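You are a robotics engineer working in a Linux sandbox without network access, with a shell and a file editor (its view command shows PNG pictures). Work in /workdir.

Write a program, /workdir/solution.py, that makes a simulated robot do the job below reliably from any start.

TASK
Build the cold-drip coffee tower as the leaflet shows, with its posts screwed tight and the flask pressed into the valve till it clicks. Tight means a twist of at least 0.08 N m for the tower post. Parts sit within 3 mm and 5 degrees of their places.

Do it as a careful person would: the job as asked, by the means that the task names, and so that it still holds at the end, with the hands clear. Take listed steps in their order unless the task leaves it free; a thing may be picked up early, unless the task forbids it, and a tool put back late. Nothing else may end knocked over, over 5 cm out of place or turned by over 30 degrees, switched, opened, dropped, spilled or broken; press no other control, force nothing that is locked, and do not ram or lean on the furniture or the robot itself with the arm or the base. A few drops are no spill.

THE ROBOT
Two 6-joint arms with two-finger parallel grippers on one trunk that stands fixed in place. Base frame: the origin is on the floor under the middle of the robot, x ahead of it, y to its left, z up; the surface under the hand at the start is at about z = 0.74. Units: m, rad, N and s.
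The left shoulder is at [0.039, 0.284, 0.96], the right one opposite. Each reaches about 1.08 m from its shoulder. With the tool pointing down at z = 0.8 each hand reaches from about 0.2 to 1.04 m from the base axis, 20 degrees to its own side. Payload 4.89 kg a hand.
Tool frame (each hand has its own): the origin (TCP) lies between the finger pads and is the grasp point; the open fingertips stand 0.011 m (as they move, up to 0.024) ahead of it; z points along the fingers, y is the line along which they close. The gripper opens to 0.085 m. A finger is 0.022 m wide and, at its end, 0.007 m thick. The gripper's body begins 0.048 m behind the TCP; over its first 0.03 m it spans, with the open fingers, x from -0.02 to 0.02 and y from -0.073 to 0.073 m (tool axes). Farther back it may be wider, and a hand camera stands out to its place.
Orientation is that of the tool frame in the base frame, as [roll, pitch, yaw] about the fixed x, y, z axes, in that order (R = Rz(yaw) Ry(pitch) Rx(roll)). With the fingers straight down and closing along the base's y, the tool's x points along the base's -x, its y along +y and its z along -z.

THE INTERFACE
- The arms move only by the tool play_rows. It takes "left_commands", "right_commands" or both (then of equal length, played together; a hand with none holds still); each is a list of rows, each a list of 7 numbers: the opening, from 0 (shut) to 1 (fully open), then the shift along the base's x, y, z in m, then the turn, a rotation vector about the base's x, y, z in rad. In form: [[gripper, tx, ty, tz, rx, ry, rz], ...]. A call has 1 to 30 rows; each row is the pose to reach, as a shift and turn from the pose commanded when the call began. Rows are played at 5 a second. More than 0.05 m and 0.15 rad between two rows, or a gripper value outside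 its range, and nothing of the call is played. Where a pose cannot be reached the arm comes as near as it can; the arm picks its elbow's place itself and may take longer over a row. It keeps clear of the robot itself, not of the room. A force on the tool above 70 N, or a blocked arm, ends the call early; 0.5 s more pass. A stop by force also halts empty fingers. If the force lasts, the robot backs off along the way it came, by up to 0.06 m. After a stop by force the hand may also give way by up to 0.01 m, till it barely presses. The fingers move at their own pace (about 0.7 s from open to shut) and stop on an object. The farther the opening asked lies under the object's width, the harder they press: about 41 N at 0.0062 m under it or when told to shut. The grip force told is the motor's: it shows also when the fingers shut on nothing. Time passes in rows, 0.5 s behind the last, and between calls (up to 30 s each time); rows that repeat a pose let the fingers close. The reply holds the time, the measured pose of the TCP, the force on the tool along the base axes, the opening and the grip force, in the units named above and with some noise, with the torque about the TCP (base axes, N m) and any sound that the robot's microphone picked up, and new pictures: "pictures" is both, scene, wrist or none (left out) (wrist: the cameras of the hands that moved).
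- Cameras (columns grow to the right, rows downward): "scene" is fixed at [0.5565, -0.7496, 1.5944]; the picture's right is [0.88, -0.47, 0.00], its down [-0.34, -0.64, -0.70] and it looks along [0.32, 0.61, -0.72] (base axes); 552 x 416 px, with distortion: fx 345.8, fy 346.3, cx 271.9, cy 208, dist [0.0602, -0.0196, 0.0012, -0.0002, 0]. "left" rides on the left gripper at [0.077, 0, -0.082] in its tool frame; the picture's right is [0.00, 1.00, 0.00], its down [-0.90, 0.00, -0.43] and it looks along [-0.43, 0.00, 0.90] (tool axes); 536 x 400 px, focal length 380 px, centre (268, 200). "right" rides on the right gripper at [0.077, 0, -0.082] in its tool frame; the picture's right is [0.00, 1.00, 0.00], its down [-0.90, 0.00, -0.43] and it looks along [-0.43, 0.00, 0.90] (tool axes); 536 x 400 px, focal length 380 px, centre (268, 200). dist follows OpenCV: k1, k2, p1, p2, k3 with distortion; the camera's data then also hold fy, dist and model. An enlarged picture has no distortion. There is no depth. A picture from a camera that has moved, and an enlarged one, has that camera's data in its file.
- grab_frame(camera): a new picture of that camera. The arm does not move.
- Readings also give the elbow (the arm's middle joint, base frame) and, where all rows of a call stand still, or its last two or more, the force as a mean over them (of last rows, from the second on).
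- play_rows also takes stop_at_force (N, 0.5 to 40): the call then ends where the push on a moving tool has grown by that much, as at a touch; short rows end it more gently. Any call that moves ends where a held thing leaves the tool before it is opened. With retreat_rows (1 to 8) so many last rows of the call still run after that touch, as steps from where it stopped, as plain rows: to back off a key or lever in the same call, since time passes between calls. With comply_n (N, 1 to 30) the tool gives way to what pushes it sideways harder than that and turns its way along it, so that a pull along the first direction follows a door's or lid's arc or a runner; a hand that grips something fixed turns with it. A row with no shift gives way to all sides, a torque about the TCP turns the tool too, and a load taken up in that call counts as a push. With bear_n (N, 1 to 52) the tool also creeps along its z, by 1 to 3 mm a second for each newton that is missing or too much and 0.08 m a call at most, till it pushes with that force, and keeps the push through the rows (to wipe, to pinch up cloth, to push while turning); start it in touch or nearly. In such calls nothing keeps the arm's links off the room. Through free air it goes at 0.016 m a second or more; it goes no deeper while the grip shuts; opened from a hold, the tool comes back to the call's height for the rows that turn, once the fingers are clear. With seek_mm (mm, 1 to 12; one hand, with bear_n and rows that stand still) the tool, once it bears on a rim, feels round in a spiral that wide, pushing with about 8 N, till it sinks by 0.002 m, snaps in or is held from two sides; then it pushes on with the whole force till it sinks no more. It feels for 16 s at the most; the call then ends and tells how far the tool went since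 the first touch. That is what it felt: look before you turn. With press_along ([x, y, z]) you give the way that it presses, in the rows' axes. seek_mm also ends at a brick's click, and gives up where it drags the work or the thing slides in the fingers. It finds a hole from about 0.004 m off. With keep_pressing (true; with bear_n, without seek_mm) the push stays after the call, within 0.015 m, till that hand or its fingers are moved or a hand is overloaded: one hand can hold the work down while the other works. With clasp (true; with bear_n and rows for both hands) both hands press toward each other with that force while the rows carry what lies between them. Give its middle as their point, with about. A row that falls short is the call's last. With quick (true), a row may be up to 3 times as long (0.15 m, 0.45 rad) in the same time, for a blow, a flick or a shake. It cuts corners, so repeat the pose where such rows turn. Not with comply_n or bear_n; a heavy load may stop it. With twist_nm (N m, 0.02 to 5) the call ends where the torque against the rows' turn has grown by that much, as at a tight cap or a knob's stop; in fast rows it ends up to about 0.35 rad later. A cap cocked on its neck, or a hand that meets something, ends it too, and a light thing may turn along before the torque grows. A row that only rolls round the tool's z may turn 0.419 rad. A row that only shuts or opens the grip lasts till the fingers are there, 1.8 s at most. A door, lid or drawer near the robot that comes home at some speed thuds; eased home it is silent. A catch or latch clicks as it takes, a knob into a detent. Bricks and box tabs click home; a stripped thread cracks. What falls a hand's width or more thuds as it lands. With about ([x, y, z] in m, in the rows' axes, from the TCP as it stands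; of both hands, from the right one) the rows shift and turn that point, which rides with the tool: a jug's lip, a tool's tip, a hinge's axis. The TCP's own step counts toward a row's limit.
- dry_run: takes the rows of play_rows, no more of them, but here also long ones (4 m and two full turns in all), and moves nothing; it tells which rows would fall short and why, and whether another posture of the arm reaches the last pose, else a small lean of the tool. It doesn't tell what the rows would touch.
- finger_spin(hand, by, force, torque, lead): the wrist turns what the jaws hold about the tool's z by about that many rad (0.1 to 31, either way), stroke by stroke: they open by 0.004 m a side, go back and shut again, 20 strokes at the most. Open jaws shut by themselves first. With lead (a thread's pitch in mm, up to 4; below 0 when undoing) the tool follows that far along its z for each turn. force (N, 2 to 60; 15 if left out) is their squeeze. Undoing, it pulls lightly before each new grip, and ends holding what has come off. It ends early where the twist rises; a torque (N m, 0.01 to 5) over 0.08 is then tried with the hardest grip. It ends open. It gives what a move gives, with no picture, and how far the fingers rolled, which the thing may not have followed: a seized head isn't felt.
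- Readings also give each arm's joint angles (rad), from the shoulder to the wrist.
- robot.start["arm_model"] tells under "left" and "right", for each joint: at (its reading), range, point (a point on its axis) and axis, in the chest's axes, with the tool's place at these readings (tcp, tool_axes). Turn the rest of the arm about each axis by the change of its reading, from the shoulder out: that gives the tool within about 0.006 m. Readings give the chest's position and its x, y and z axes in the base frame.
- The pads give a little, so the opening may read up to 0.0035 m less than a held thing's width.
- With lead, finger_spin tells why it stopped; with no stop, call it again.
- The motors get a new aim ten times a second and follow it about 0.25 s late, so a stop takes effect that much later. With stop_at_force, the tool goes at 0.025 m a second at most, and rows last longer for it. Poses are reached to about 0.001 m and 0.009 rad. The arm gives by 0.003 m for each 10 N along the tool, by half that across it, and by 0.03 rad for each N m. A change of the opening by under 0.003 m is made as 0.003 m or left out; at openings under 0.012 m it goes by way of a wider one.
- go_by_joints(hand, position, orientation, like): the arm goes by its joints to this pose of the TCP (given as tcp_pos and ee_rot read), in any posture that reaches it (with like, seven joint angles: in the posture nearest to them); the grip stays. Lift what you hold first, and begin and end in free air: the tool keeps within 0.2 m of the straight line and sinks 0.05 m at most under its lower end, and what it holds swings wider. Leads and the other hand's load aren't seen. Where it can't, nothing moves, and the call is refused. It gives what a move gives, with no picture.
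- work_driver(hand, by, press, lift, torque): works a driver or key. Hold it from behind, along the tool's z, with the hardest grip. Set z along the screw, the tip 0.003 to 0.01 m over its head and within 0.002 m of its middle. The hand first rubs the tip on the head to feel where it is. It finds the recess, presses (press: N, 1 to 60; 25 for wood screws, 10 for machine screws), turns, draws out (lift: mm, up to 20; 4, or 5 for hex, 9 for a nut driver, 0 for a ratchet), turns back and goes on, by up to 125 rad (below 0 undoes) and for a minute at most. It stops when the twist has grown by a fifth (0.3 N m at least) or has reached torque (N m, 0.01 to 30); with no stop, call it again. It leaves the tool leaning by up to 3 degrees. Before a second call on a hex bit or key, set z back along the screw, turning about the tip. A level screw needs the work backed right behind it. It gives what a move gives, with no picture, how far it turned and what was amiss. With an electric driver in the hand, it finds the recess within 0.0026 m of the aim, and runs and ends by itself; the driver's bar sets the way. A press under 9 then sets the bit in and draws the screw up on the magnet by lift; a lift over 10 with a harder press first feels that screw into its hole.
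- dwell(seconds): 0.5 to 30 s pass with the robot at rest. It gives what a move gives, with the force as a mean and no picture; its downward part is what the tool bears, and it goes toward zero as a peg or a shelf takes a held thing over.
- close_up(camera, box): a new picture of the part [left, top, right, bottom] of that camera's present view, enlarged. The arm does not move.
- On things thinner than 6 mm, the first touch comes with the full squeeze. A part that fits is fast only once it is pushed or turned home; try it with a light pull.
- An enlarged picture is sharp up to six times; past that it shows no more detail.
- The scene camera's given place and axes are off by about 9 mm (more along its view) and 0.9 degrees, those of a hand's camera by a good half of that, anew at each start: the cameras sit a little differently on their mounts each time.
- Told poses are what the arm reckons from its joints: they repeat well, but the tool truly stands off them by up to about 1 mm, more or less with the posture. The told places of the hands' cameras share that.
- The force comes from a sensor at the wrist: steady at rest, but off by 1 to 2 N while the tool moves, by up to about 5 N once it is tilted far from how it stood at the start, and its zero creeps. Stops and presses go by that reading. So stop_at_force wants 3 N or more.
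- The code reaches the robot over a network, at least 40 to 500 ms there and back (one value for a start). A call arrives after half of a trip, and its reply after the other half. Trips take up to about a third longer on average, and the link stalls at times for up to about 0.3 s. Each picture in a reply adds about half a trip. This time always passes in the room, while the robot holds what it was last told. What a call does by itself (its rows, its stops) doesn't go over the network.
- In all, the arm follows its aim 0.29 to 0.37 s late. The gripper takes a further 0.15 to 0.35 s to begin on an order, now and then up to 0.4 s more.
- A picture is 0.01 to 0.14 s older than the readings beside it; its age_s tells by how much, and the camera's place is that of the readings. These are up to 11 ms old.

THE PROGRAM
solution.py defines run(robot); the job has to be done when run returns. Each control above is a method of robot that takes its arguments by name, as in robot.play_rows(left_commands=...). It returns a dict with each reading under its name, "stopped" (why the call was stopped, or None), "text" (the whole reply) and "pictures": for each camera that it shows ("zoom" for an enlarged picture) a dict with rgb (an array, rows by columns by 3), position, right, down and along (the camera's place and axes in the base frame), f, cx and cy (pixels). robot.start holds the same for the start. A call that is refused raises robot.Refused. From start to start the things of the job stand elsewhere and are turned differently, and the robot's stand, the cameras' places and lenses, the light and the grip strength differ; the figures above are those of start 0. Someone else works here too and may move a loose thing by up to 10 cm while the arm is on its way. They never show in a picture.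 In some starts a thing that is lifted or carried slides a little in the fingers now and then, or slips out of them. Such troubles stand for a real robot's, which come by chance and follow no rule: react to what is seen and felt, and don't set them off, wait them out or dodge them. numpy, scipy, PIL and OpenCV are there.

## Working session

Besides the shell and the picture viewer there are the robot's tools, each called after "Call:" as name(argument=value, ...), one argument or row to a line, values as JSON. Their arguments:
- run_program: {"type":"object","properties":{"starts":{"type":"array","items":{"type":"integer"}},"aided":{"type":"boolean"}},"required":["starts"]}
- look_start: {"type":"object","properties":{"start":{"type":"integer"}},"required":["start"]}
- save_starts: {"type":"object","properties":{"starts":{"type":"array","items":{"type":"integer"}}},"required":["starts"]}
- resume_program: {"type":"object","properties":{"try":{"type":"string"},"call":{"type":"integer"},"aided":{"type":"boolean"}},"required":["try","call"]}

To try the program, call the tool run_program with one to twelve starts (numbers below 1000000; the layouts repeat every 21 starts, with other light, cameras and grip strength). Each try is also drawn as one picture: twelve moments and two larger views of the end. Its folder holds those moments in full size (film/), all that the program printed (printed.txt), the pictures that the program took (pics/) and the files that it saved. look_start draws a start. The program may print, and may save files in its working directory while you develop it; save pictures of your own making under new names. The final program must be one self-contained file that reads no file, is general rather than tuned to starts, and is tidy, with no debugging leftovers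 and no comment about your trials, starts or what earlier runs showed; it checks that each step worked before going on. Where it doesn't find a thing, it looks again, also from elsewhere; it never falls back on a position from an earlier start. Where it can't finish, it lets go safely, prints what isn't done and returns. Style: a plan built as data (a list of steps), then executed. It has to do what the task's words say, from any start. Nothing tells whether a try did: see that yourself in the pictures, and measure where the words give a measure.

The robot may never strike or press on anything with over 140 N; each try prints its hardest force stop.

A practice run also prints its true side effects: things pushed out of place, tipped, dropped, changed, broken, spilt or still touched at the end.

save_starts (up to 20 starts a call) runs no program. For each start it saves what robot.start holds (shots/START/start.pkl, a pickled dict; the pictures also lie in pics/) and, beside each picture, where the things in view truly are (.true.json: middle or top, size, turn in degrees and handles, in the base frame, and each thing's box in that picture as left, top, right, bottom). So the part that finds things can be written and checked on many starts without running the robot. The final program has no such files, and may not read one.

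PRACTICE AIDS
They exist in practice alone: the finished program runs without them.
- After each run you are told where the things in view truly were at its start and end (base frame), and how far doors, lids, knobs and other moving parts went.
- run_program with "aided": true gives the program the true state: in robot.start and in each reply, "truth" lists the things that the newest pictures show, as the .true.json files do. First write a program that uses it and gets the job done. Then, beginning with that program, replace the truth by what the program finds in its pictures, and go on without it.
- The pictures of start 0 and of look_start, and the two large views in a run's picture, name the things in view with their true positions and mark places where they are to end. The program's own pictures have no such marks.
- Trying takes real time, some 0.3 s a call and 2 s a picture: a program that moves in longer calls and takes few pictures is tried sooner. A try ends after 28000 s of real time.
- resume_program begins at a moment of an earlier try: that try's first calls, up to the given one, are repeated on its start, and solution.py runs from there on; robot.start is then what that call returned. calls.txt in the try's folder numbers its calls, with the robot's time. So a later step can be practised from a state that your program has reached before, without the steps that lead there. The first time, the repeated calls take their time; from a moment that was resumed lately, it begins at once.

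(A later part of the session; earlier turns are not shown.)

```bash
cd /workdir; cat src/d_vision.py
```

```text
# ---------------------------------------------------------------- pictures

# Lowest and highest log brightness, red less green and blue less green, each beside the table's own.
COLOURS = {
    'table': [(-0.55, 0.3), (-0.022, 0.022), (-0.045, 0.045)],
    'pine': [(-0.8, -0.12), (0.035, 0.1), (-0.12, 0.01)],
    'wood': [(-1.45, -0.45), (0.1, 0.3), (-0.12, 0.14)],
    'hole': [(-3.0, -0.95), (0.0, 0.45), (-0.2, 0.2)],
    'black': [(-3.0, -0.7), (-0.05, 0.06), (-0.05, 0.18)],
    'step': [(-3.0, -0.9), (-0.08, 0.08), (-0.05, 0.25)],
    'grounds': [(-1.4, -0.65), (-0.02, 0.16), (-0.03, 0.12)],
    'glass': [(-0.65, -0.06), (-0.14, -0.04), (-0.08, 0.05)],
    'tan': [(-1.0, -0.15), (0.1, 0.33), (-0.35, -0.06)],
    'red': [(-1.1, -0.2), (0.36, 1.0), (-0.2, 0.1)],
    'brass': [(-1.6, 0.2), (0.05, 0.45), (-1.6, -0.35)],
    'white': [(-0.4, 0.7), (-0.09, -0.02), (0.08, 0.18)],
    'steel': [(-0.6, 0.7), (-0.1, -0.01), (0.08, 0.24)],
}
COLOUR_BLUR = np.float32([0.15, 0.02, 0.03])
CONTRAST = np.array([[1 / 3, 1 / 3, 1 / 3], [2, -2, 0], [0, -1.5, 1.5]]).T


def likeness(tones, colour):
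    low, high = np.float32(COLOURS[colour]).T
    return np.exp(-((np.maximum(0, np.maximum(low - tones, tones - high)) / COLOUR_BLUR) ** 2).sum(-1))


def tones_of(rgb):
    red, green, blue = np.moveaxis(np.log(rgb + 8), -1, 0)
    return np.stack([(red + green + blue) / 3, red - green, blue - green], -1)


class View:
    """A picture of a hand camera, with its colours told beside the table's."""

    def __init__(self, arm, picture):
        self.arm, self.tool, self.width = arm, arm.pose, arm.width
        self.focal, self.centre = picture['f'], np.array([picture['cx'], picture['cy']]) - 0.5
        self.size = np.array(picture['rgb'].shape[1::-1])
        self.rgb = cv2.GaussianBlur(picture['rgb'].astype(np.float32), (0, 0), 0.7)
        tones, self.shades = tones_of(self.rgb), {}
        if arm.table_tint is None:
            arm.table_tint = np.median(tones[90:280, 130:-130, 1:], axis=(0, 1))
        bare = (np.abs(tones[..., 1:] - arm.table_tint) < [0.035, 0.06]).all(-1) & (tones[..., 0] > 4.2)
        self.table = np.median(tones[bare][::7], 0) if bare.sum() > 15000 else np.float32([4.9, *arm.table_tint])

    @property
    def camera(self):
        return self.tool @ self.arm.mount

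    @cached_property
    def unblocked(self):
        pixels = np.indices(self.size // 4).T.reshape(-1, 2) * 4 + 1.5
        free = self.shows(self.camera.p + self.rays(pixels)).reshape(self.size[::-1] // 4)
        return cv2.resize(free.astype(np.float32), tuple(self.size)) > 0.9

    def shade(self, colour):
        """How much each pixel is like the colour."""
        if colour not in self.shades:
            match = likeness(tones_of(self.rgb) - self.table, colour) * self.unblocked
            self.shades[colour] = cv2.convertScaleAbs(match, alpha=255)
        return self.shades[colour] / np.float32(255)

    def project(self, points):
        local = self.camera.inverse().place(points)
        return self.focal * local[:, :2] / np.maximum(local[:, 2:], 1e-3) + self.centre

    def sample(self, image, points):
        columns, rows = self.project(points.reshape(-1, 3)).round().clip(0, self.size - 1).astype(int).T
        return image[rows, columns].reshape(points.shape[:-1] + image.shape[2:]).astype(np.float32)

    def rays(self, pixels):
        return np.c_[(pixels - self.centre) / self.focal, np.ones(len(pixels))] @ self.camera.R.T

    def at_height(self, pixels, z):
        rays, eye = self.rays(pixels), self.camera.p
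        return eye + rays * (z - eye[2]) / np.minimum(rays[:, 2:], -1e-3)

    def shows(self, points):
        """Which points lie inside the picture and not behind the fingers."""
        pixels = self.project(points)
        inside = (pixels > 4).all(1) & (pixels < self.size - 5).all(1)
        eye = self.arm.mount.p
        rays = self.tool.inverse().place(points) - eye
        across = np.abs(rays[:, 0]).clip(1e-6)
        leave = np.minimum((fingertip(self.width) + 0.003 - eye[2]) / rays[:, 2].clip(1e-6), (eye[0] + 0.013) / across)
        first, last = eye + rays * ((eye[0] - 0.013) / across)[:, None], eye + rays * np.minimum(leave, 1)[:, None]
        blocked = (last[:, 0] < 0.013) & (np.abs(last[:, 1]) > self.width / 2 - 0.0015)
        return inside & ~(blocked & (np.abs(first[:, 1]) < self.width / 2 + 0.014 + 0.7 * np.abs(first[:, 2] - 0.02)))

    def lacks(self, thing):
        """Whether the table shows bare where the thing should be."""
        bare = [self.sample(self.shade('table'), points) * (1 - self.sample(self.shade(colour), points))
                for colour, probes in thing.kind.probes.items() for points in [thing.pose.place(probes)]]
        return np.concatenate(bare).mean() > 0.65

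    def hulls(self, things):
        """The outline of each solid in view, by its corners as points of the part and as pixels."""
        found, eye = [], self.camera.inverse()
        for thing in things:
            for solid in thing.kind.solids:
                local = (eye @ thing.pose).place(solid.points)
                ahead = local[:, 2] > 0.025
                pixels = self.focal * local[ahead, :2] / local[ahead, 2:] + self.centre
                if len(pixels) > 2 and (pixels.max(0) > 0).all() and (pixels.min(0) < self.size).all():
                    corners = cv2.convexHull(pixels.astype(np.float32), returnPoints=False)[:, 0]
                    found.append((thing, solid, solid.points[ahead][corners], pixels[corners]))
        return found

    def cover(self, hulls, grow):
        mask = np.zeros(self.size[::-1], np.uint8)
        for *_, pixels in hulls:
            cv2.fillConvexPoly(mask, (pixels * 8).round().astype(np.int32), 1, shift=3)
        return cv2.dilate(mask, np.ones((2 * grow + 1,) * 2)) > 0

    def outline(self, thing, hulls):
        """Points of the part on its visible outline, with their normals and colours."""
        hulls = [hull for hull in hulls if hull[1].colour]
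        for _, solid, corners, pixels in [hull for hull in hulls if hull[0] is thing]:
            sides = np.roll(pixels, -1, 0) - pixels
            ends = np.r_[0, np.cumsum(norm(sides, axis=1))]
            along = np.linspace(1e-6, ends[-1], int(np.clip(ends[-1] / 4, 20, 200)), endpoint=False)
            side = np.searchsorted(ends, along) - 1
            share = ((along - ends[side]) / (ends[side + 1] - ends[side]))[:, None]
            points = corners[side] * (1 - share) + np.roll(corners, -1, 0)[side] * share
            placed = thing.pose.place(points)
            spots, clear = self.project(placed), self.shows(placed)
            for other, piece, _, border in hulls:
                if piece.colour in ('hole', 'step') or other is thing and (piece is solid or piece.colour == 'glass'):
                    continue
                over = overlapped(spots, border)
                if piece.colour != solid.colour and over.any():
                    over &= placed[:, 2] < other.pose.place(piece.points)[:, 2].max() - 0.001
                clear &= ~over
            if clear.any():
                normals = sides[side, ::-1] * [1, -1] / norm(sides[side], axis=1)[:, None]
                yield points[clear], normals[clear], solid.colour

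    def edges(self, spots, normals, colour, reach):
        """Where the colour ends along each normal, how clear that edge is, and how well its colour fits."""
        offsets = np.arange(-reach - 3, reach + 3.1, 0.5)
        across = np.array([-1, 0, 1])[:, None, None, None] * (normals[:, None, ::-1] * [1, -1])
        grid = (spots[:, None] + offsets[:, None] * normals[:, None] + across).astype(np.float32)
        rgb = np.mean([cv2.remap(self.rgb, line, None, cv2.INTER_LINEAR, borderMode=cv2.BORDER_REPLICATE) for line in grid], 0)
        change = gaussian_filter1d(rgb, 1.0, axis=1, order=1) / (rgb.mean((1, 2), keepdims=True) + 8)
        slope = norm(change @ CONTRAST, axis=2)
        match = likeness(tones_of(rgb) - self.table, colour)
        ending = np.maximum(match[:, 1:-11], match[:, 3:-9]) * (1 - 0.6 * match[:, 10:-2])
        peak = (slope[:, 6:-6] >= slope[:, 5:-7]) & (slope[:, 6:-6] >= slope[:, 7:-5])
        merit = peak * np.sqrt(slope[:, 6:-6]) * (0.15 + ending) / (1 + 0.5 * (offsets[6:-6] / reach) ** 2)
        best, rows = merit.argmax(1), np.arange(len(spots))
        before, here, after = (slope[rows, best + k] for k in (5, 6, 7))
        found = offsets[best + 6] + 0.25 * np.clip((before - after) / (before + after - 2 * here - 1e-9), -2, 2)
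        return spots + found[:, None] * normals, peak[rows, best] * np.minimum(here / 0.02, 1), 0.15 + 0.85 * ending[rows, best]


def overlapped(spots, border, margin=2.0):
    """Which pixels lie in or close to a convex polygon."""
    if (spots.min(0) > border.max(0) + margin).any() or (spots.max(0) < border.min(0) - margin).any():
        return np.zeros(len(spots), bool)
    normals = (np.roll(border, -1, 0) - border)[:, ::-1] * [1, -1]
    normals /= norm(normals, axis=1)[:, None] + 1e-9
    return (spots @ normals.T - (border * normals).sum(1)).max(1) < margin


# ---------------------------------------------------------------- fitting parts to their outlines

FIRM = 1e-6
MOUNT_SPREAD = [0.004] * 3 + [0.007] * 3


@dataclass
class Body:
    """Things that move as one, by about the spread: a shift and a turn in the frame `about`."""
    things: list
    spread: list
    about: Pose
    marks: int = 0
    support: float = 0
    snugness: float = 0

    @property
    def found(self):
        """Enough of its outline was in view, and lay on edges of the right colour."""
        return self.marks >= 12 and self.support > 0.3

    @property
    def merit(self):
        """How well the outline fits, also where glass or a mirroring side has taken on another colour."""
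        return (self.support + self.snugness) / 2 * (self.marks >= 12)


def loose_body(thing, lean=FIRM):
    """A part can slide and turn on the table. One that lies may also lean by about so much more or less."""
    if abs(thing.pose.axis[2]) > 0.9999:
        return Body([thing], [0.02, 0.02, FIRM, FIRM, FIRM, 0.3 if thing.kind.sides else FIRM], Pose(thing.pose.p))
    return Body([thing], [0.02, 0.02, lean / 400, FIRM, lean, 0.2], Pose(thing.middle, yawed(bearing(thing.pose.axis))))


def fit(bodies, views, others=(), reaches=(8, 4, 2), arms=()):
    """Moves the bodies, and the cameras of these arms on their mounts, till outlines and edges agree."""
    everything = {*others, *(thing for body in bodies for thing in body.things)}
    prior = np.ravel([body.spread for body in bodies] + [MOUNT_SPREAD] * len(arms)) ** -2.0
    moved = np.zeros(len(prior))
    for reach in reaches:
        marks = []
        for view in views:
            hulls = view.hulls(everything)
            marks += [(index, view, thing, points, normals,
                       *view.edges(view.project(thing.pose.place(points)), normals, colour, reach))
                      for index, body in enumerate(bodies) for thing in body.things
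                      for points, normals, colour in view.outline(thing, hulls)]
        for scale in (reach, reach / 2, reach / 3, reach / 4):
            curve, pull, hits = np.diag(prior), prior * moved, [[] for _ in bodies]
            for index, view, thing, points, normals, edges, clarity, hue in marks:
                misses, slopes = misfit(view, thing.pose.place(points), normals, edges, bodies[index].about)
                blocks = [index] + [len(bodies) + k for k, arm in enumerate(arms) if arm is view.arm]
                unknowns = (6 * np.array(blocks)[:, None] + np.arange(6)).ravel()
                slopes, weights = slopes[:, :len(unknowns)], clarity * hue / (1 + (misses / scale) ** 2)
                curve[np.ix_(unknowns, unknowns)] += slopes.T @ (slopes * weights[:, None])
                pull[unknowns] += slopes.T @ (weights * misses)
                hits[index].extend(np.c_[(np.abs(misses) < 1.5) & (clarity * hue > 0.35), (np.abs(misses) < 1) * clarity])
            step = -np.linalg.solve(curve, pull)
            moved += step
            changes = [Pose(change[:3], turn(change[3:])) for change in step.reshape(-1, 6)]
            for body, change, hit in zip(bodies, changes, hits):
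                body.marks, (body.support, body.snugness) = len(hit), np.mean(hit or [(0, 0)], 0)
                for thing in body.things:
                    thing.pose = body.about @ change @ body.about.inverse() @ thing.pose
            for arm, change in zip(arms, changes[len(bodies):]):
                arm.mount = arm.mount @ change
    return bodies[0]


def misfit(view, placed, normals, edges, about):
    """The pixels by which the points miss their edges, and how that changes as they or the camera move."""
    camera = view.camera
    local = camera.inverse().place(placed)
    flat = local[:, :2] / local[:, 2:]
    slope = np.c_[normals, -(normals * flat).sum(1)] * view.focal / local[:, 2:]
    pull = slope @ camera.R.T @ about.R
    misses = ((view.focal * flat + view.centre - edges) * normals).sum(1)
    return misses, np.c_[pull, np.cross(about.inverse().place(placed), pull), -slope, -np.cross(local, slope)]


# ---------------------------------------------------------------- searching for parts

WAYS = np.array([level(angle) for angle in np.arange(12) * np.pi / 6])


class Search:
    """Weighs where the colours that the known things leave unexplained speak for a kind of part."""

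    def __init__(self, kind, views, known):
        self.kind, self.views, self.known = kind, views, known
        self.colours, self.probes = list(kind.probes), list(kind.probes.values())
        self.maps = [self.weigh_pixels(view) for view in views]

    def weigh_pixels(self, view):
        """Layers: the evidence for each colour, whether it counts, whether it's free, whether it's in view."""
        hulls = view.hulls(self.known)
        covered, explained = view.cover(hulls, 3), np.zeros(view.size[::-1], bool)
        for colour in {solid.colour for _, solid, *_ in hulls} - {None, 'step'}:
            explained |= view.cover([hull for hull in hulls if hull[1].colour == colour], 3) & (view.shade(colour) > 0.1)
        any_own = np.max([view.shade(colour) for colour in self.colours], 0)
        counts = view.unblocked & (~covered | ~explained & (any_own > 0.5))
        evidence = [counts * (np.maximum(view.shade(colour), 0.6 * any_own) - view.shade('table') * (1 - any_own))
                    for colour in self.colours]
        free = np.maximum(np.maximum(view.shade('table'), view.shade('pine')), covered & view.unblocked)
        return np.dstack(evidence + [counts, free, view.unblocked]).astype(np.float16)

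    def summed(self, points):
        return sum(view.sample(layers, points) for view, layers in zip(self.views, self.maps)).mean(1)

    def evidence(self, poses):
        """From -1 for bare table to 1 for the part's own colours, and how many views' worth speak of it."""
        sums = [self.summed(poses.place(probes))[:, [layer, -3]] for layer, probes in enumerate(self.probes)]
        total, count = np.average(sums, 0, [len(probes) for probes in self.probes]).T
        return total / (count + 1e-6), count

    def score(self, poses):
        """The evidence, made less by few views and by a place that isn't surrounded by the table."""
        skin = poses.place(self.kind.skin)
        middle = skin.mean(1, keepdims=True)
        around = middle + WAYS * (((skin - middle) @ WAYS.T).max(1)[..., None] + 0.02)
        free, whole = self.summed(around * [1, 1, 0] + TABLE * UP)[:, -2:].T
        value, count = self.evidence(poses)
        return value * count / (count + 0.5) * np.minimum(1, 0.1 + 1.5 * free / (whole + 0.1))

    def guesses(self, stances, random, count=500):
        """Poses that put some point of the part on some pixel of its colour, small patches included."""
        for view, layers in zip(self.views, self.maps):
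            for layer, probes in enumerate(self.probes):
                likely = cv2.erode((layers[..., layer] > 0.7).astype(np.uint8), np.ones((2, 2)))
                _, labels, stats, _ = cv2.connectedComponentsWithStats(likely)
                rows, columns = np.nonzero(likely & (stats[labels, 4] > 12))
                if len(rows):
                    chances = stats[labels[rows, columns], 4] ** -0.7
                    pixels = random.choice(np.c_[columns, rows], count, p=chances / chances.sum())
                    spins = Pose(np.zeros(3)).spun(random.uniform(0, 2 * np.pi, count))
                    poses = spins @ stacked(stances)[random.integers(len(stances), size=count)]
                    points = (poses @ Pose(random.choice(probes, count))).p
                    yield poses.shifted(view.at_height(pixels, points[:, 2:]) - points)

    def polish(self, thing, random):
        for scale in (0.012, 0.008, 0.004, 0.002):
            shifts, yaws = random.normal(0, scale, (150, 3)) * [1, 1, 0], random.normal(0, 20 * scale, 150)
            poses = Pose(thing.middle + shifts, yawed(yaws)) @ thing.pose.shifted(-thing.middle)
            thing.pose = poses[self.score(poses).argmax()]

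    def refit(self, thing):
        """Fits the outline. A part that isn't round is tried at every heading as well."""
        if self.kind.sides:
            fit([loose_body(thing)], self.views, self.known, (12, 6))
            poses = thing.pose.spun(np.linspace(-np.pi, np.pi, 120) / self.kind.sides)
            thing.pose = poses[gaussian_filter1d(self.evidence(poses)[0], 2, mode='wrap').argmax()]
        body = fit([loose_body(thing, 0.2)], self.views, self.known)
        if thing.settle():
            body = fit([loose_body(thing)], self.views, self.known, (4, 2))
        return body

    def best(self, stances, is_possible, tries=5):
        """The part that fits best among the places that are possible, or None."""
        random = np.random.default_rng(len(self.known))
        batches = list(self.guesses(stances, random)) or [stacked(stances)]
        poses = Pose(np.vstack([batch.p for batch in batches]), np.vstack([batch.R for batch in batches]))
        middles = (poses @ Pose(self.kind.middle)).p
        scores, best, merit = self.score(poses) * is_possible(middles), None, 0
        for _ in range(tries):
            if scores.max() < max(0.1, 0.8 * merit):
                break
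            first = scores.argmax()
            thing = Thing(self.kind, poses[first])
            self.polish(thing, random)
            scores[(norm(middles - middles[first], axis=1) < 0.02) & (poses.axis @ poses.axis[first] > 0.9)] = 0
            body = self.refit(thing)
            score = self.score(stacked([thing.pose]))[0]
            if body.found and score > 0.25 and score * body.support > merit:
                best, merit = thing, score * body.support
        return best
```

```bash
cd /workdir; cat src/e_arm.py src/f_bench.py src/g_grips.py
```

```text
# ---------------------------------------------------------------- one arm

GIVE = 0.0003


class Slipped(Trouble):
    """The held part has left the fingers."""


class Arm:
    def __init__(self, robot, side):
        self.robot, self.side = robot, side
        self.mount, self.table_tint = CAMERA, None
        self.load = self.grip = self.hold = self.hold_seen = self.origin = self.way_out = None
        self.read(robot.start)
        self.opening = min(self.width, FULL_OPENING)

    def read(self, reply):
        def reading(name):
            return np.array(reply['%s_%s' % (self.side, name)], float)
        self.reply = reply
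        self.pose = Pose(reading('tcp_pos'), Rotation.from_euler('xyz', reading('ee_rot')).as_matrix())
        self.aim, self.force, self.width = self.pose, reading('ft_force'), float(reading('gripper_width'))
        if self.load:
            self.load.pose = self.pose @ self.hold

    def call(self, control, **arguments):
        try:
            self.read(getattr(self.robot, control)(**arguments))
        except self.robot.Refused as refusal:
            raise Trouble('%s was refused: %s' % (control, refusal))
        trace(self, control, arguments)  # DEV
        stop = self.reply['stopped']
        if self.load and ('left the tool' in (stop or '') or self.width < self.opening + 0.002):
            raise Slipped('the %s slipped out of the fingers' % self.load.kind.name)
        return stop

    def rows(self, steps, **options):
        """Plays rows of shift and turn from the pose last aimed at, and tells why they were stopped, if they were."""
        rows, aim = np.c_[np.full(len(steps), self.opening / FULL_OPENING), steps], self.aim
        stop = self.call('play_rows', **{self.side + '_commands': rows.tolist()}, **options)
        if any('out of reach' in key for key in self.reply):
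            raise Trouble('the %s arm fell short' % self.side)
        if not stop and 'bear_n' not in options:
            aim = Pose(aim.p + rows[-1, 1:4], turn(rows[-1, 4:]) @ aim.R)
            self.aim = aim if norm(aim.p - self.pose.p) < 0.002 + GIVE * norm(self.force) else self.pose
            note('off', (self.pose.p - aim.p) / MM, turn_of(self.pose.R @ aim.R.T) / MM)  # DEV
        return stop

    def play(self, poses, **options):
        """Takes the tool through the poses, one a row."""
        while len(poses.p):
            steps = np.c_[poses.p - self.aim.p, turn_of(poses.R @ self.aim.R.T)][:30]
            count = np.r_[norm(steps[:, 3:], axis=1) < 2.3, False].argmin()
            stop = self.rows(steps[:count], **options)
            if stop:
                return stop
            poses = poses[count:]
        return None

    def follow(self, path, strides):
        """Runs along a dense path by at most the given stride a row, easing in and out."""
        turns = norm(turn_of(path.R[1:] @ np.swapaxes(path.R[:-1], 1, 2)), axis=1)
        due = np.r_[0, np.cumsum(np.maximum(norm(np.diff(path.p, axis=0), axis=1) / strides, turns / 0.115) + 1e-6)]
        times = np.r_[0, np.linspace(0, due[-1], int(due[-1]) + 2), due[-1]]
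        times = np.minimum((times[1:-1] + times[2:]) / 2, due[-1])
        places = np.stack([np.interp(times, due, along) for along in path.p.T], 1)
        stop = self.play(Pose(places, Slerp(due, Rotation.from_matrix(path.R))(times).as_matrix()))
        if stop:
            raise Trouble('the %s arm was stopped: %s' % (self.side, stop))

    def shift(self, goal, stride=0.015):
        self.follow(straight(self.aim, goal), stride)

    def holding_at(self, pose):
        """The tool's pose that puts the load in this pose, or in one that is only turned about the load's axis."""
        return alike(self.load, pose) @ self.hold.inverse()

    def nudge(self, by):
        """A small shift, after which the force is read at rest."""
        self.rows([[*by, 0, 0, 0]] * 3)
        self.force = np.array(self.reply.get(self.side + '_mean force', self.force))

    def feel(self, goal, force=5.0, stride=0.005):
        """Goes straight towards the goal till the tool meets that force, and tells whether it did."""
        return bool(self.play(straight(self.aim, goal, stride)[1:], stop_at_force=force))

    def set_opening(self, opening):
        self.opening = float(np.clip(opening, 0, FULL_OPENING))
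        self.rows(np.zeros((2, 6)))

    def look(self):
        self.rows(np.zeros((1, 6)), pictures='wrist')
        remember(self)  # DEV
        return View(self, self.reply['pictures'][self.side])


def alike(thing, pose):
    """The pose, turned about its axis as near to the thing's own as the part's shape allows."""
    spin = Pose(pose.p, pose.R.T @ swing(thing.pose.axis, pose.axis) @ thing.pose.R).yaw
    return pose.spun(spin - wrapped(spin, 2 * np.pi / thing.kind.sides) if thing.kind.sides else spin)
# ---------------------------------------------------------------- what is on the table

STOCK = [BASE, FULL_RACK, LARGE_HOLDER, SMALL_HOLDER, FLASK, CARAFE, CUP, LID, FUNNEL, SPREADER, VALVE,
         FINIAL, FINIAL, FINIAL, BLOCK]
LANDMARKS = (BASE, LARGE_HOLDER, SMALL_HOLDER, LID, FUNNEL, SPREADER, FINIAL)
GRID = np.stack(np.meshgrid(np.arange(0.4, 1.3, 0.005), np.arange(-0.95, 1.0, 0.005), [TABLE]), -1)[:, :, 0]


def stances(kind, fallen):
    """How the part is put out, or any way it may lie after a fall. The flask stands in its block or lies."""
    if kind is FLASK:
        return [kind.resting(0).shifted(0.0055 * UP)] + kind.stances
    return list(kind.stances) if fallen else [kind.resting(0)]


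def largest_patch(cells):
    """The convex outline of the largest patch of grid cells."""
    cells = cv2.morphologyEx(cells.astype(np.uint8), cv2.MORPH_OPEN, np.ones((3, 3)))
    _, labels, stats, _ = cv2.connectedComponentsWithStats(cells)
    if len(stats) < 2:
        return np.zeros((0, 2))
    hull = cv2.convexHull(GRID[labels == 1 + stats[1:, 4].argmax()][:, :2].astype(np.float32))
    return cv2.approxPolyDP(hull, 0.006, True)[:, 0].astype(float)


def outward(polygon):
    sides = np.roll(polygon, -1, 0) - polygon
    return sides[:, ::-1] * [1, -1] / norm(sides, axis=1)[:, None]


@dataclass
class Bench:
    things: list = field(default_factory=list)
    edge: np.ndarray = None
    leaflet: np.ndarray = field(default_factory=lambda: np.zeros((0, 8)))

    def all(self, kind):
        return [thing for thing in self.things if thing.kind is kind]

    def present(self, *without):
        return [thing for thing in self.things if thing.state != 'lost' and thing not in without]

    def drums(self, *without):
        return np.vstack([self.leaflet] + [thing.drums() for thing in self.present(*without) if thing.state != 'held'])

    def margin(self, points):
        """How far inside the table's edge the points are."""
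        return ((self.edge * outward(self.edge)).sum(1) - points[..., :2] @ outward(self.edge).T).min(-1)

    def is_on_table(self, points):
        return (self.margin(points) > 0) & (depth_outside(points, self.leaflet) > 0)

    def map_table(self, views):
        """Finds the table's edge, and the leaflet that leans back from it."""
        def seen_as(colour):
            return np.max([view.sample(view.shade(colour), GRID) for view in views], 0) > 0.7
        self.edge = largest_patch(seen_as('table'))
        if len(self.edge) < 3:
            raise Trouble('the table is not in view')
        white = cv2.morphologyEx(seen_as('white').astype(np.uint8), cv2.MORPH_CLOSE, np.ones((4, 4)))
        paper = largest_patch(white & ~seen_as('table') & (self.margin(GRID) > -0.1))
        if len(paper) > 2:
            ends = np.stack([paper, np.roll(paper, -1, 0)], 1)
            side = np.argmax(norm(ends[:, 1] - ends[:, 0], axis=1) * (outward(paper)[:, 0] < -0.7))
            back = np.r_[-outward(paper)[side], 0]
            self.leaflet = np.array([[*(np.r_[ends[side].mean(0), TABLE] + (0.05 + 0.45 * rise) * back + rise * UP),
                                      *np.cross(back, UP), 0.045, norm(ends[side, 1] - ends[side, 0]) / 2 + 0.02]
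                                     for rise in np.arange(0.01, 0.3, 0.045)])

    def missing(self):
        kinds = list(STOCK)
        for thing in self.things:
            if thing.kind is not POST:
                kinds.remove(FULL_RACK if thing.kind is RACK else thing.kind)
        return kinds

    def take_stock(self, views):
        """Adds the parts that these views show for the first time."""
        for kind in self.missing():
            thing = Search(kind, views, self.present()).best(stances(kind, False), self.is_on_table)
            if thing and kind is FULL_RACK:
                self.things += [Thing(POST, thing.pose @ Pose(place)) for place in RACK_PLACES]
                self.things.append(Thing(RACK, thing.pose, 'fixed'))
            elif thing:
                self.things.append(Thing(kind, thing.pose, 'fixed' if kind is BLOCK else 'loose'))
            if thing and kind is BASE:
                self.calibrate(views, (16, 8, 4))
                Search(BASE, views, []).refit(self.things[-1])

    def calibrate(self, views, reaches=(8, 4, 2)):
        """Finds how the cameras sit on their mounts, from parts that they saw in several poses of the wrist."""
        bodies = [loose_body(thing) for thing in self.present() if thing.kind in LANDMARKS]
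        fit(bodies, views, self.present(), reaches, list(dict.fromkeys(view.arm for view in views)))

    def refit(self, views):
        for thing in self.present():
            Search(thing.kind, views, self.present(thing)).refit(thing)

    def search(self, thing, views, fallen):
        """Looks for a part anywhere in these views, on the table or on the base, and tells whether it is there."""
        ways = stances(thing.kind, fallen)
        ways += [way.shifted(BASE.height * UP) for way in ways if fallen]
        found = Search(thing.kind, views, self.present(thing)).best(ways, self.is_on_table, 8)
        if found:
            thing.pose, thing.state = found.pose, 'loose'
        return bool(found)

    def ceiling(self, point):
        """How high a hand has to rise from this point to be out from between the posts."""
        posts = [post for post in self.all(POST) if post.state == 'built']
        among = posts and norm((point - self.all(BASE)[0].pose.p)[:2]) < BASE.radius + 0.01
        return TABLE + 0.35 if among else TABLE

    def gaps(self, starts, ends, thing):
        """How near the thing comes, seen from above, to each of some straight lines."""
        skin = thing.pose.place(thing.kind.skin)[:, None, :2]
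        lines = (ends - starts)[..., :2]
        share = np.clip(((skin - starts[..., :2]) * lines).sum(-1) / ((lines ** 2).sum(-1) + 1e-9), 0, 1)
        return norm(skin - starts[..., :2] - share[..., None] * lines, axis=-1).min(0) - 0.003
# ---------------------------------------------------------------- choosing grips and places

TILTS = np.radians([0, 12, 25, 35, 45, 55, 65, 75, 90])
TAKING_PLAY, LEAVING_PLAY = 0.016, 0.009
STANDOFF = 0.08


@dataclass(eq=False)
class Grip:
    """The tool's pose in the part's frame, and the part's width between the pads."""
    tool: Pose
    width: float
    cost: float


@cache
def grips(kind):
    """Grips that lean about the line of the jaws, with the camera under or over the hand, the best first."""
    found = []
    for rank, zone in enumerate(kind.zones):
        for tilt in np.r_[TILTS, -TILTS[1:4]] if zone.out else TILTS:
            if tilt > 1 and abs(zone.floor * MM - kind.middle[2]) > 0.07:
                continue
            for flip in (0, np.pi) if tilt or zone.out else (0,):
                R = pitched(tilt) @ FINGERS_DOWN @ yawed(flip)
                bite = 10 if tilt < 1.2 else min(10, zone.width / 2 - 3)
                contact = np.array([zone.out, 0, zone.floor + bite * np.cos(tilt) + 11 * abs(np.sin(tilt))]) * MM
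                tool = Pose(contact + (bite * MM - fingertip(zone.width * MM)) * R[:, 2], R)
                found.append(Grip(tool, zone.width * MM, rank + abs(tilt) * (0.6 if flip else 1.2)))
    return sorted(found, key=lambda grip: grip.cost)


def awkwardness(space, lines):
    """For each tool pose of some stacks that are passed in turn: more for little room or reach, infinite for none."""
    slack = np.min([joint_slack(posture(space.side, tools)[0]) for tools in lines], 0)
    cost = np.where(slack > 0.06, 6 * np.maximum(0.35 - slack, 0) + 0.05 / (0.5 + slack.clip(0)), np.inf)
    for tools in lines:
        left = np.flatnonzero(cost < np.inf)
        gaps = space.clearance(tools[left])
        cost[left] += np.where(gaps > 0.001, 3 * np.maximum(1 - gaps / 0.018, 0) ** 2 / len(lines), np.inf)
    return cost


class Stop:
    """A pose at which a part is to be taken or left, among the things that stand on the bench by then."""

    def __init__(self, bench, thing, pose, taking, sink=0.0):
        self.kind, self.pose, self.taking, self.sink = thing.kind, pose, taking, sink
        self.others, self.own = bench.drums(thing), Thing(thing.kind, pose).drums()
        self.ceiling, self.known = bench.ceiling(pose.place(thing.kind.middle)), {}

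    def rise(self, grip):
        return max(STANDOFF, self.sink + 0.045, self.ceiling - (self.pose @ grip.tool).p[2])

    def best(self, side, grip):
        """The cost of this grip here, and the pose of the part, turned about its axis to suit it."""
        if (side, grip) not in self.known:
            poses = self.pose.spun(np.linspace(0, 2 * np.pi, self.kind.sides or 120, endpoint=False))
            tools, rise = poses @ grip.tool, self.rise(grip)
            play = TAKING_PLAY if self.taking else LEAVING_PLAY
            spheres = hand_spheres(grip.width + play, play)
            steps = np.linspace(0, rise, 2 + int(rise / 0.03))
            cost = awkwardness(Space(side, self.others, spheres), [tools.shifted(step * UP) for step in steps])
            left = np.flatnonzero(cost < np.inf)
            away = -tools.axis[left] if self.taking else UP
            cost[left] += awkwardness(Space(side, np.vstack([self.others, self.own]), spheres),
                                      [tools[left].shifted(step * away) for step in steps])
            self.known[side, grip] = cost.min() / 2, poses[cost.argmin()]
        return self.known[side, grip]


@dataclass
class Move:
    side: str
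    grip: Grip
    start: Stop
    end: Stop
    cost: float


def plan_move(start, end):
    """The best arm and grip for taking a part from one stop to the other, or None."""
    best, least = None, np.inf
    for grip in grips(start.kind):
        for side in SIDES:
            cost = grip.cost
            for stop in (end, start):
                cost += stop.best(side, grip)[0] if cost < least else 0
            if cost < least:
                best, least = Move(side, grip, start, end, cost), cost
    return best


def free_spots(bench, thing, site):
    """Poses on the table for a part, clear of the other things and of the base's way to its site, near ones first."""
    base, radius = bench.all(BASE)[0], max(thing.kind.radius, 0.07 * (thing.kind is FLASK))
    spots = GRID[::3, ::3].reshape(-1, 3)
    spots = spots[(bench.margin(spots) > radius + 0.025) & (depth_outside(spots, bench.leaflet) > radius + 0.06)]
    room = np.min([bench.gaps(spots, spots, other) for other in bench.present(thing)]
                  + [norm(spots - point, axis=1) - BASE.radius - 0.02 for point in np.linspace(base.pose.p, site, 9)], 0)
    room -= radius
    far = np.min([norm((spots - shoulder(side))[:, :2], axis=1) for side in SIDES], 0)
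    cost = norm(spots - thing.middle, axis=1) + 8 * np.maximum(0.055 - room, 0) + 3 * np.maximum(far - 0.8, 0)
    cost[room < 0.015] = np.inf
    for _ in range(25):
        if cost.min() == np.inf:
            return
        spot = spots[cost.argmin()]
        cost[norm(spots - spot, axis=1) < 0.06] = np.inf
        heading = yawed(bearing(spot - min(map(shoulder, SIDES), key=lambda joint: norm(spot - joint))))
        rest = Pose(np.zeros(3), heading) @ (FLASK.stances[0] if thing.kind is FLASK else thing.kind.resting(0))
        yield rest.shifted((spot - rest.place(thing.kind.middle)) * [1, 1, 0])


def choose_site(bench):
    """Where the base is to stand: in easy reach of both arms, with few things in its way."""
    base = bench.all(BASE)[0]
    sites = GRID.reshape(-1, 3)
    sites = np.vstack([base.pose.p, sites[(np.abs(sites[:, :2] - [0.7, 0]) < [0.16, 0.22]).all(1)]])
    left, right = (norm((sites - shoulder(side))[:, :2], axis=1) for side in ('left', 'right'))
    cost = norm(sites - base.pose.p, axis=1) + 60 * (np.maximum(left - 0.79, 0) + np.maximum(right - 0.765, 0))
    for angle in base.pose.yaw + THIRDS:
        posts = sites + HOLE_CIRCLE * MM * level(angle)
        cost += 100 * np.maximum(np.min([norm((posts - shoulder(side))[:, :2], axis=1) for side in SIDES], 0) - 0.82, 0)
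    cost += 300 * np.maximum(BASE.radius + 0.01 - bench.margin(sites), 0)
    for thing in bench.present(base):
        lack = crowding(bench, thing, sites)
        cost += 600 * lack if thing.state == 'fixed' else (lack > 0) * (2.5 if thing.kind is FLASK else 0.5)
    return sites[cost.argmin()]


def crowding(bench, thing, sites):
    """By how much a thing is too near to the base's way to each site, or to the tower that is to stand there."""
    start = bench.all(BASE)[0].pose.p
    on_the_way = min(0.012, bench.gaps(start, start[None], thing)[0] - BASE.radius - 0.003)
    return np.maximum(0, BASE.radius + np.maximum(on_the_way - bench.gaps(start, sites, thing),
                                                  0.025 - bench.gaps(sites, sites, thing)))
```

```bash
cd /workdir; cat src/h_hands.py
```

```text
# ---------------------------------------------------------------- looking, taking and leaving

SAFE_HEIGHT = 1.14
SQUEEZE = 0.009
STANDING = [0.002, 0.002, FIRM, FIRM, FIRM, FIRM]
SLIDING = [FIRM, FIRM, 0.005, FIRM, FIRM, FIRM]
SWINGING = [0.005, FIRM, 0.005, FIRM, 0.1, FIRM]


def parking(side):
    return Pose(np.array([0.45, 0.55 * SIDES[side], SAFE_HEIGHT]), FINGERS_DOWN)


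def survey_poses(side):
    sign, far = SIDES[side], pitched(0.45) @ FINGERS_DOWN @ yawed(2.6 * SIDES[side])
    return [Pose(np.array([x, y * sign, SAFE_HEIGHT]), R) for x, y, R in (
        (0.6, 0.45, FINGERS_DOWN), (0.6, 0.13, FINGERS_DOWN), (0.82, 0.1, yawed(-0.35 * sign) @ far), (0.84, 0.42, far))]


def backed(tool, distance):
    return tool.shifted(-distance * tool.axis)


def between_pads(hold, grip):
    """A part's pose in the tool's frame, once the jaws have centred it and turned it square to their pads."""
    square = Pose(np.zeros(3), swing(hold.R @ grip.tool.R[:, 1], np.eye(3)[1])) @ hold
    return square.shifted([0, -square.place(grip.tool.p)[1], 0])


class Hands:
    """Both arms at the bench. One works while the other is parked."""

    def __init__(self, robot):
        self.arms, self.bench = {side: Arm(robot, side) for side in SIDES}, Bench()

    def space(self, arm, *without):
        spheres = hand_spheres(max(arm.width, arm.opening))
        if arm.load:
            skin = arm.hold.place(arm.load.kind.skin)
            spheres = np.vstack([spheres, np.c_[skin, np.full(len(skin), 0.004)]])
        return Space(arm.side, self.bench.drums(*without), spheres)

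    def route(self, arm, goal):
        space = self.space(arm)
        path = find_route(space, arm.aim, goal)
        arm.follow(path, np.clip(0.8 * space.clearance(path)[1:], 0.008, 0.04))

    def park(self, *arms):
        for arm in arms:
            if norm(arm.pose.p - parking(arm.side).p) > 0.02:
                self.route(arm, parking(arm.side))

    def travel(self, arm, goal):
        self.park(*[other for other in self.arms.values() if other is not arm])
        self.route(arm, goal)

    def check_way(self, arm, poses, *without):
        """Makes sure that the hand has room to go straight through these poses."""
        space = Space(arm.side, self.bench.drums(*without), hand_spheres(arm.width))
        if min(space.clearance(straight(start, end)).min() for start, end in zip([arm.aim] + poses, poses)) < -0.002:
            raise Trouble('no room for the %s hand' % arm.side)

    def leave(self, arm):
        """Goes back out of a tight place by the way it came."""
        if arm.way_out:
            path, arm.way_out = straight(arm.aim, arm.way_out, 0.005), None
            arm.follow(path, np.interp(norm(path.p[1:] - path.p[0], axis=1), [0.01, 0.05], [0.006, 0.02]))

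    def look(self, arm):
        """Takes a picture, and notes any loose part that has gone from its place."""
        view = arm.look()
        for thing in self.bench.present():
            if thing.state == 'loose' and view.lacks(thing):
                thing.state = 'lost'
                say('gone:', thing.kind.name)  # DEV
        return view

    def look_at(self, point, distance, tilts=(0.0, 0.3, 0.6), unlike=()):
        """Looks at a point, from another side than in the given views."""
        turns = np.array([yawed(heading) @ pitched(tilt) @ FINGERS_DOWN @ yawed(roll) for tilt in tilts
                          for heading in np.arange(16) * np.pi / 8 for roll in np.arange(8) * np.pi / 4])
        cameras = Pose(point - distance * turns[:, :, 2], turns)
        tools, options = cameras @ CAMERA.inverse(), []
        sight_lines = point - np.linspace(0.06, distance, 12)[:, None, None] * cameras.axis
        cost = 20 * np.maximum(0.02 - depth_outside(sight_lines, self.bench.drums()).min(0), 0)
        cost += sum(6 * np.maximum(cameras.axis @ view.camera.axis - 0.75, 0) for view in unlike)
        cost[tools.p[:, 0] < 0.42] = np.inf
        for arm in self.arms.values():
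            arm.opening = FULL_OPENING
            space = self.space(arm)
            total = cost + awkwardness(space, [tools]) + 10 * (space.clearance(tools) < ROOMY)
            total += norm(tools.p - arm.pose.p, axis=1) + 0.1 * norm(turn_of(tools.R @ arm.pose.R.T), axis=1)
            options.append((total.min(), arm, tools[total.argmin()]))
        least, arm, tool = min(options, key=lambda option: option[0])
        if least > 10:
            raise Trouble('no place to look from')
        self.travel(arm, tool)
        return self.look(arm)

    def find_again(self, thing):
        """Looks for a part where it was last, and then all over the table."""
        last = np.r_[thing.middle[:2].clip([0.6, -0.5], [0.95, 0.6]), TABLE]
        places = [last, last] + sorted((np.array([x, y, TABLE]) for x in (0.65, 0.92) for y in (-0.45, -0.15, 0.15, 0.5)),
                                       key=lambda place: norm(place - last))
        views = []
        for place in places:
            views.append(self.look_at(place, 0.42, unlike=views[-1:]))
            if len(views) > 1 and self.bench.search(thing, views, True):
                close = []
                for _ in range(2):
                    close.append(self.look_at(thing.middle, 0.2 + thing.kind.height / 3, unlike=close))
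                if self.bench.search(thing, close, True):
                    say('found again', thing.kind.name, thing.middle, 'tilt', np.degrees(thing.pose.tilt))  # DEV
                    return
                thing.state, views = 'lost', views + close
        raise Trouble('the %s is nowhere in view' % thing.kind.name)

    def locate(self, thing, view):
        """Fits a part in a close view. If it isn't where it was, the move has to be planned anew."""
        before = thing.pose
        body = loose_body(thing)
        fit([body], [view], self.bench.present(), (16, 8, 4, 2))
        say('locate', thing.kind.name, (thing.pose.p - before.p) / MM, 'tilt', np.degrees(thing.pose.tilt), 'merit', body.merit)  # DEV
        show(view, [thing], self.bench.present())  # DEV
        if thing.state == 'lost' or body.merit < 0.45:
            thing.pose, thing.state = before, 'lost'
            raise Trouble('the %s is not where it was' % thing.kind.name)
        if norm(thing.middle - before.place(thing.kind.middle)) > 0.008:
            raise Trouble('the %s has shifted' % thing.kind.name)

    def see_hold(self, arm, view, start, spread, reaches=(6, 3, 2)):
        """How well the load fits this picture, and how it then sits in the fingers."""
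        ghost = Thing(arm.load.kind, view.tool @ start)
        pads = Pose(view.tool.p, yawed(bearing(view.tool.R[:, 1]) - np.pi / 2))
        body = fit([Body([ghost], spread, pads)], [view], self.bench.present(arm.load), reaches)
        return body.merit, view.tool.inverse() @ ghost.pose

    def check_hold(self, arm, view):
        """Takes up any slide of the load since it was last seen, or a swing about the pads. Tells whether it moved far."""
        (clearness, before), down = arm.hold_seen, -arm.pose.R[2]
        fits = [self.see_hold(arm, view, before.shifted(slide * down), SLIDING) for slide in np.arange(0, 0.03, 0.004)]
        merit, seen = max(fits, key=lambda found: found[0] + 0.08 * (found is fits[0]))
        say('  hold', 'was', clearness, 'scan', *['%.0f:%.2f' % ((f[1].p - before.p) @ down / MM, f[0]) for f in fits])  # DEV
        if merit < 0.75 * clearness or arm.load.kind.sides:
            swung = [self.see_hold(arm, view, Pose(np.zeros(3), pitched(angle)) @ start, SWINGING, (12, 6, 3, 2))
                     for start in (before, seen) for angle in (0, -0.1, 0.1, -0.25, 0.25)]
            say('  swung', max(f[0] for f in swung))  # DEV
            merit, seen = max([(merit + 0.1, seen)] + swung, key=lambda found: found[0])
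        skin = arm.load.kind.skin
        moved = norm(seen.place(skin) - before.place(skin), axis=1).max() * (merit > 0.35)
        if moved > 0.0015:
            say('  SLID', arm.pose.R @ (seen.p - before.p) / MM, np.degrees(turn_of(seen.R @ before.R.T)))  # DEV
            arm.hold, arm.hold_seen = seen @ before.inverse() @ arm.hold, (clearness, seen)
        if moved > 0.004:
            arm.grip = replace(arm.grip, tool=arm.hold.inverse())
        arm.load.pose = arm.pose @ arm.hold
        show(view, [arm.load], self.bench.present(arm.load))  # DEV
        return moved > 0.004

    def take(self, thing, move):
        arm, grip = self.arms[move.side], move.grip
        thing.pose, rise = move.start.best(move.side, grip)[1], move.start.rise(grip)
        say('take', thing.kind.name, arm.side, 'tilt', np.degrees(np.arccos(-grip.tool.R[2, 2])), 'under' if grip.tool.R[2, 0] <= 0 else 'over')  # DEV
        arm.opening = grip.width + TAKING_PLAY
        self.travel(arm, backed(thing.pose @ grip.tool, rise))
        self.locate(thing, self.look(arm))
        tool = thing.pose @ grip.tool
        self.check_way(arm, [backed(tool, rise), tool, tool.shifted(rise * UP)], thing)
        arm.way_out = backed(tool, rise)
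        arm.shift(arm.way_out)
        if arm.feel(tool, 6):
            thing.state = 'lost'
            raise Trouble('the fingers met something on their way to the %s' % thing.kind.name)
        arm.set_opening(grip.width - SQUEEZE)
        say('  width', arm.width / MM, 'force', arm.force)  # DEV
        if not -0.005 < arm.width - grip.width < 0.002:
            arm.set_opening(grip.width + TAKING_PLAY)
            thing.state = 'lost'
            raise Trouble('the fingers did not close on the %s' % thing.kind.name)
        arm.load, arm.grip, arm.origin, thing.state = thing, grip, thing.pose, 'held'
        arm.hold = between_pads(arm.pose.inverse() @ thing.pose, grip)
        self.learn_hold(arm)
        arm.way_out = arm.aim.shifted(rise * UP)
        self.leave(arm)
        return arm

    def learn_hold(self, arm):
        """Sees how a part that still stands sits in the fingers, and lets go of it if that isn't as it should be."""
        view, thing = arm.look(), arm.load
        across = np.cross(arm.pose.R[:, 1], UP) @ arm.pose.R
        fits = [self.see_hold(arm, view, arm.hold.shifted(shift * across), STANDING) for shift in (0, -0.004, 0.004, -0.008, 0.008)]
        merit, seen = max(fits, key=lambda found: found[0] + 0.1 * (found is fits[0]))
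        say('  stands', merit, (seen.p - arm.hold.p) / MM, *['%.2f' % f[0] for f in fits])  # DEV
        show(view, [Thing(thing.kind, arm.pose @ seen)], self.bench.present(thing))  # DEV
        if merit < 0.3 or norm(seen.p - arm.hold.p) > 0.004:
            self.let_go(arm)
            thing.state = 'lost'
            raise Trouble('the %s sat askew in the fingers' % thing.kind.name)
        arm.hold = arm.hold.shifted((seen.p - arm.hold.p) * [1, 0, 1] * (merit > 0.4))
        arm.hold_seen = self.see_hold(arm, view, seen, SLIDING)

    def let_go(self, arm):
        thing, arm.load = arm.load, None
        thing.state = 'loose'
        arm.set_opening(arm.width + LEAVING_PLAY)
        self.leave(arm)

    def carry(self, arm, stop):
        """Takes the load to above a stop, anew if it has slid on the way. Gives its pose there and the last picture."""
        for _ in range(4):
            cost, pose = stop.best(arm.side, arm.grip)
            if cost == np.inf:
                break
            self.travel(arm, (pose @ arm.hold.inverse()).shifted(stop.rise(arm.grip) * UP))
            view = self.look(arm)
            if not self.check_hold(arm, view):
                arm.way_out = arm.aim
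                return pose, view
        raise Trouble('the %s has slid too far in the fingers' % arm.load.kind.name)

    def set_down(self, arm, stop):
        thing, (pose, _) = arm.load, self.carry(arm, stop)
        arm.shift(arm.holding_at(Pose(np.r_[pose.p[:2], thing.pose.p[2]], pose.R)))
        tool = arm.holding_at(pose)
        touched = arm.feel(tool.shifted(0.006 * UP)) or arm.feel(tool.shifted(-0.008 * UP), 3.5, 0.0015)
        say('set down', thing.kind.name, pose.p, touched, (thing.pose.p - pose.p) / MM)  # DEV
        if thing.pose.p[2] - pose.p[2] > 0.02:
            raise Trouble('the %s met something above the table' % thing.kind.name)
        self.let_go(arm)
        thing.pose = alike(thing, pose)

    def put_back(self, arm):
        """Sets the load down where it was taken from, or else on a free spot."""
        thing = arm.load
        for pose in chain([arm.origin], free_spots(self.bench, thing, self.bench.all(BASE)[0].pose.p)):
            try:
                return self.set_down(arm, Stop(self.bench, thing, pose, False))
            except Slipped:
                raise
            except Trouble:
                self.leave(arm)
        raise Trouble('no place to put the %s down' % thing.kind.name)
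```

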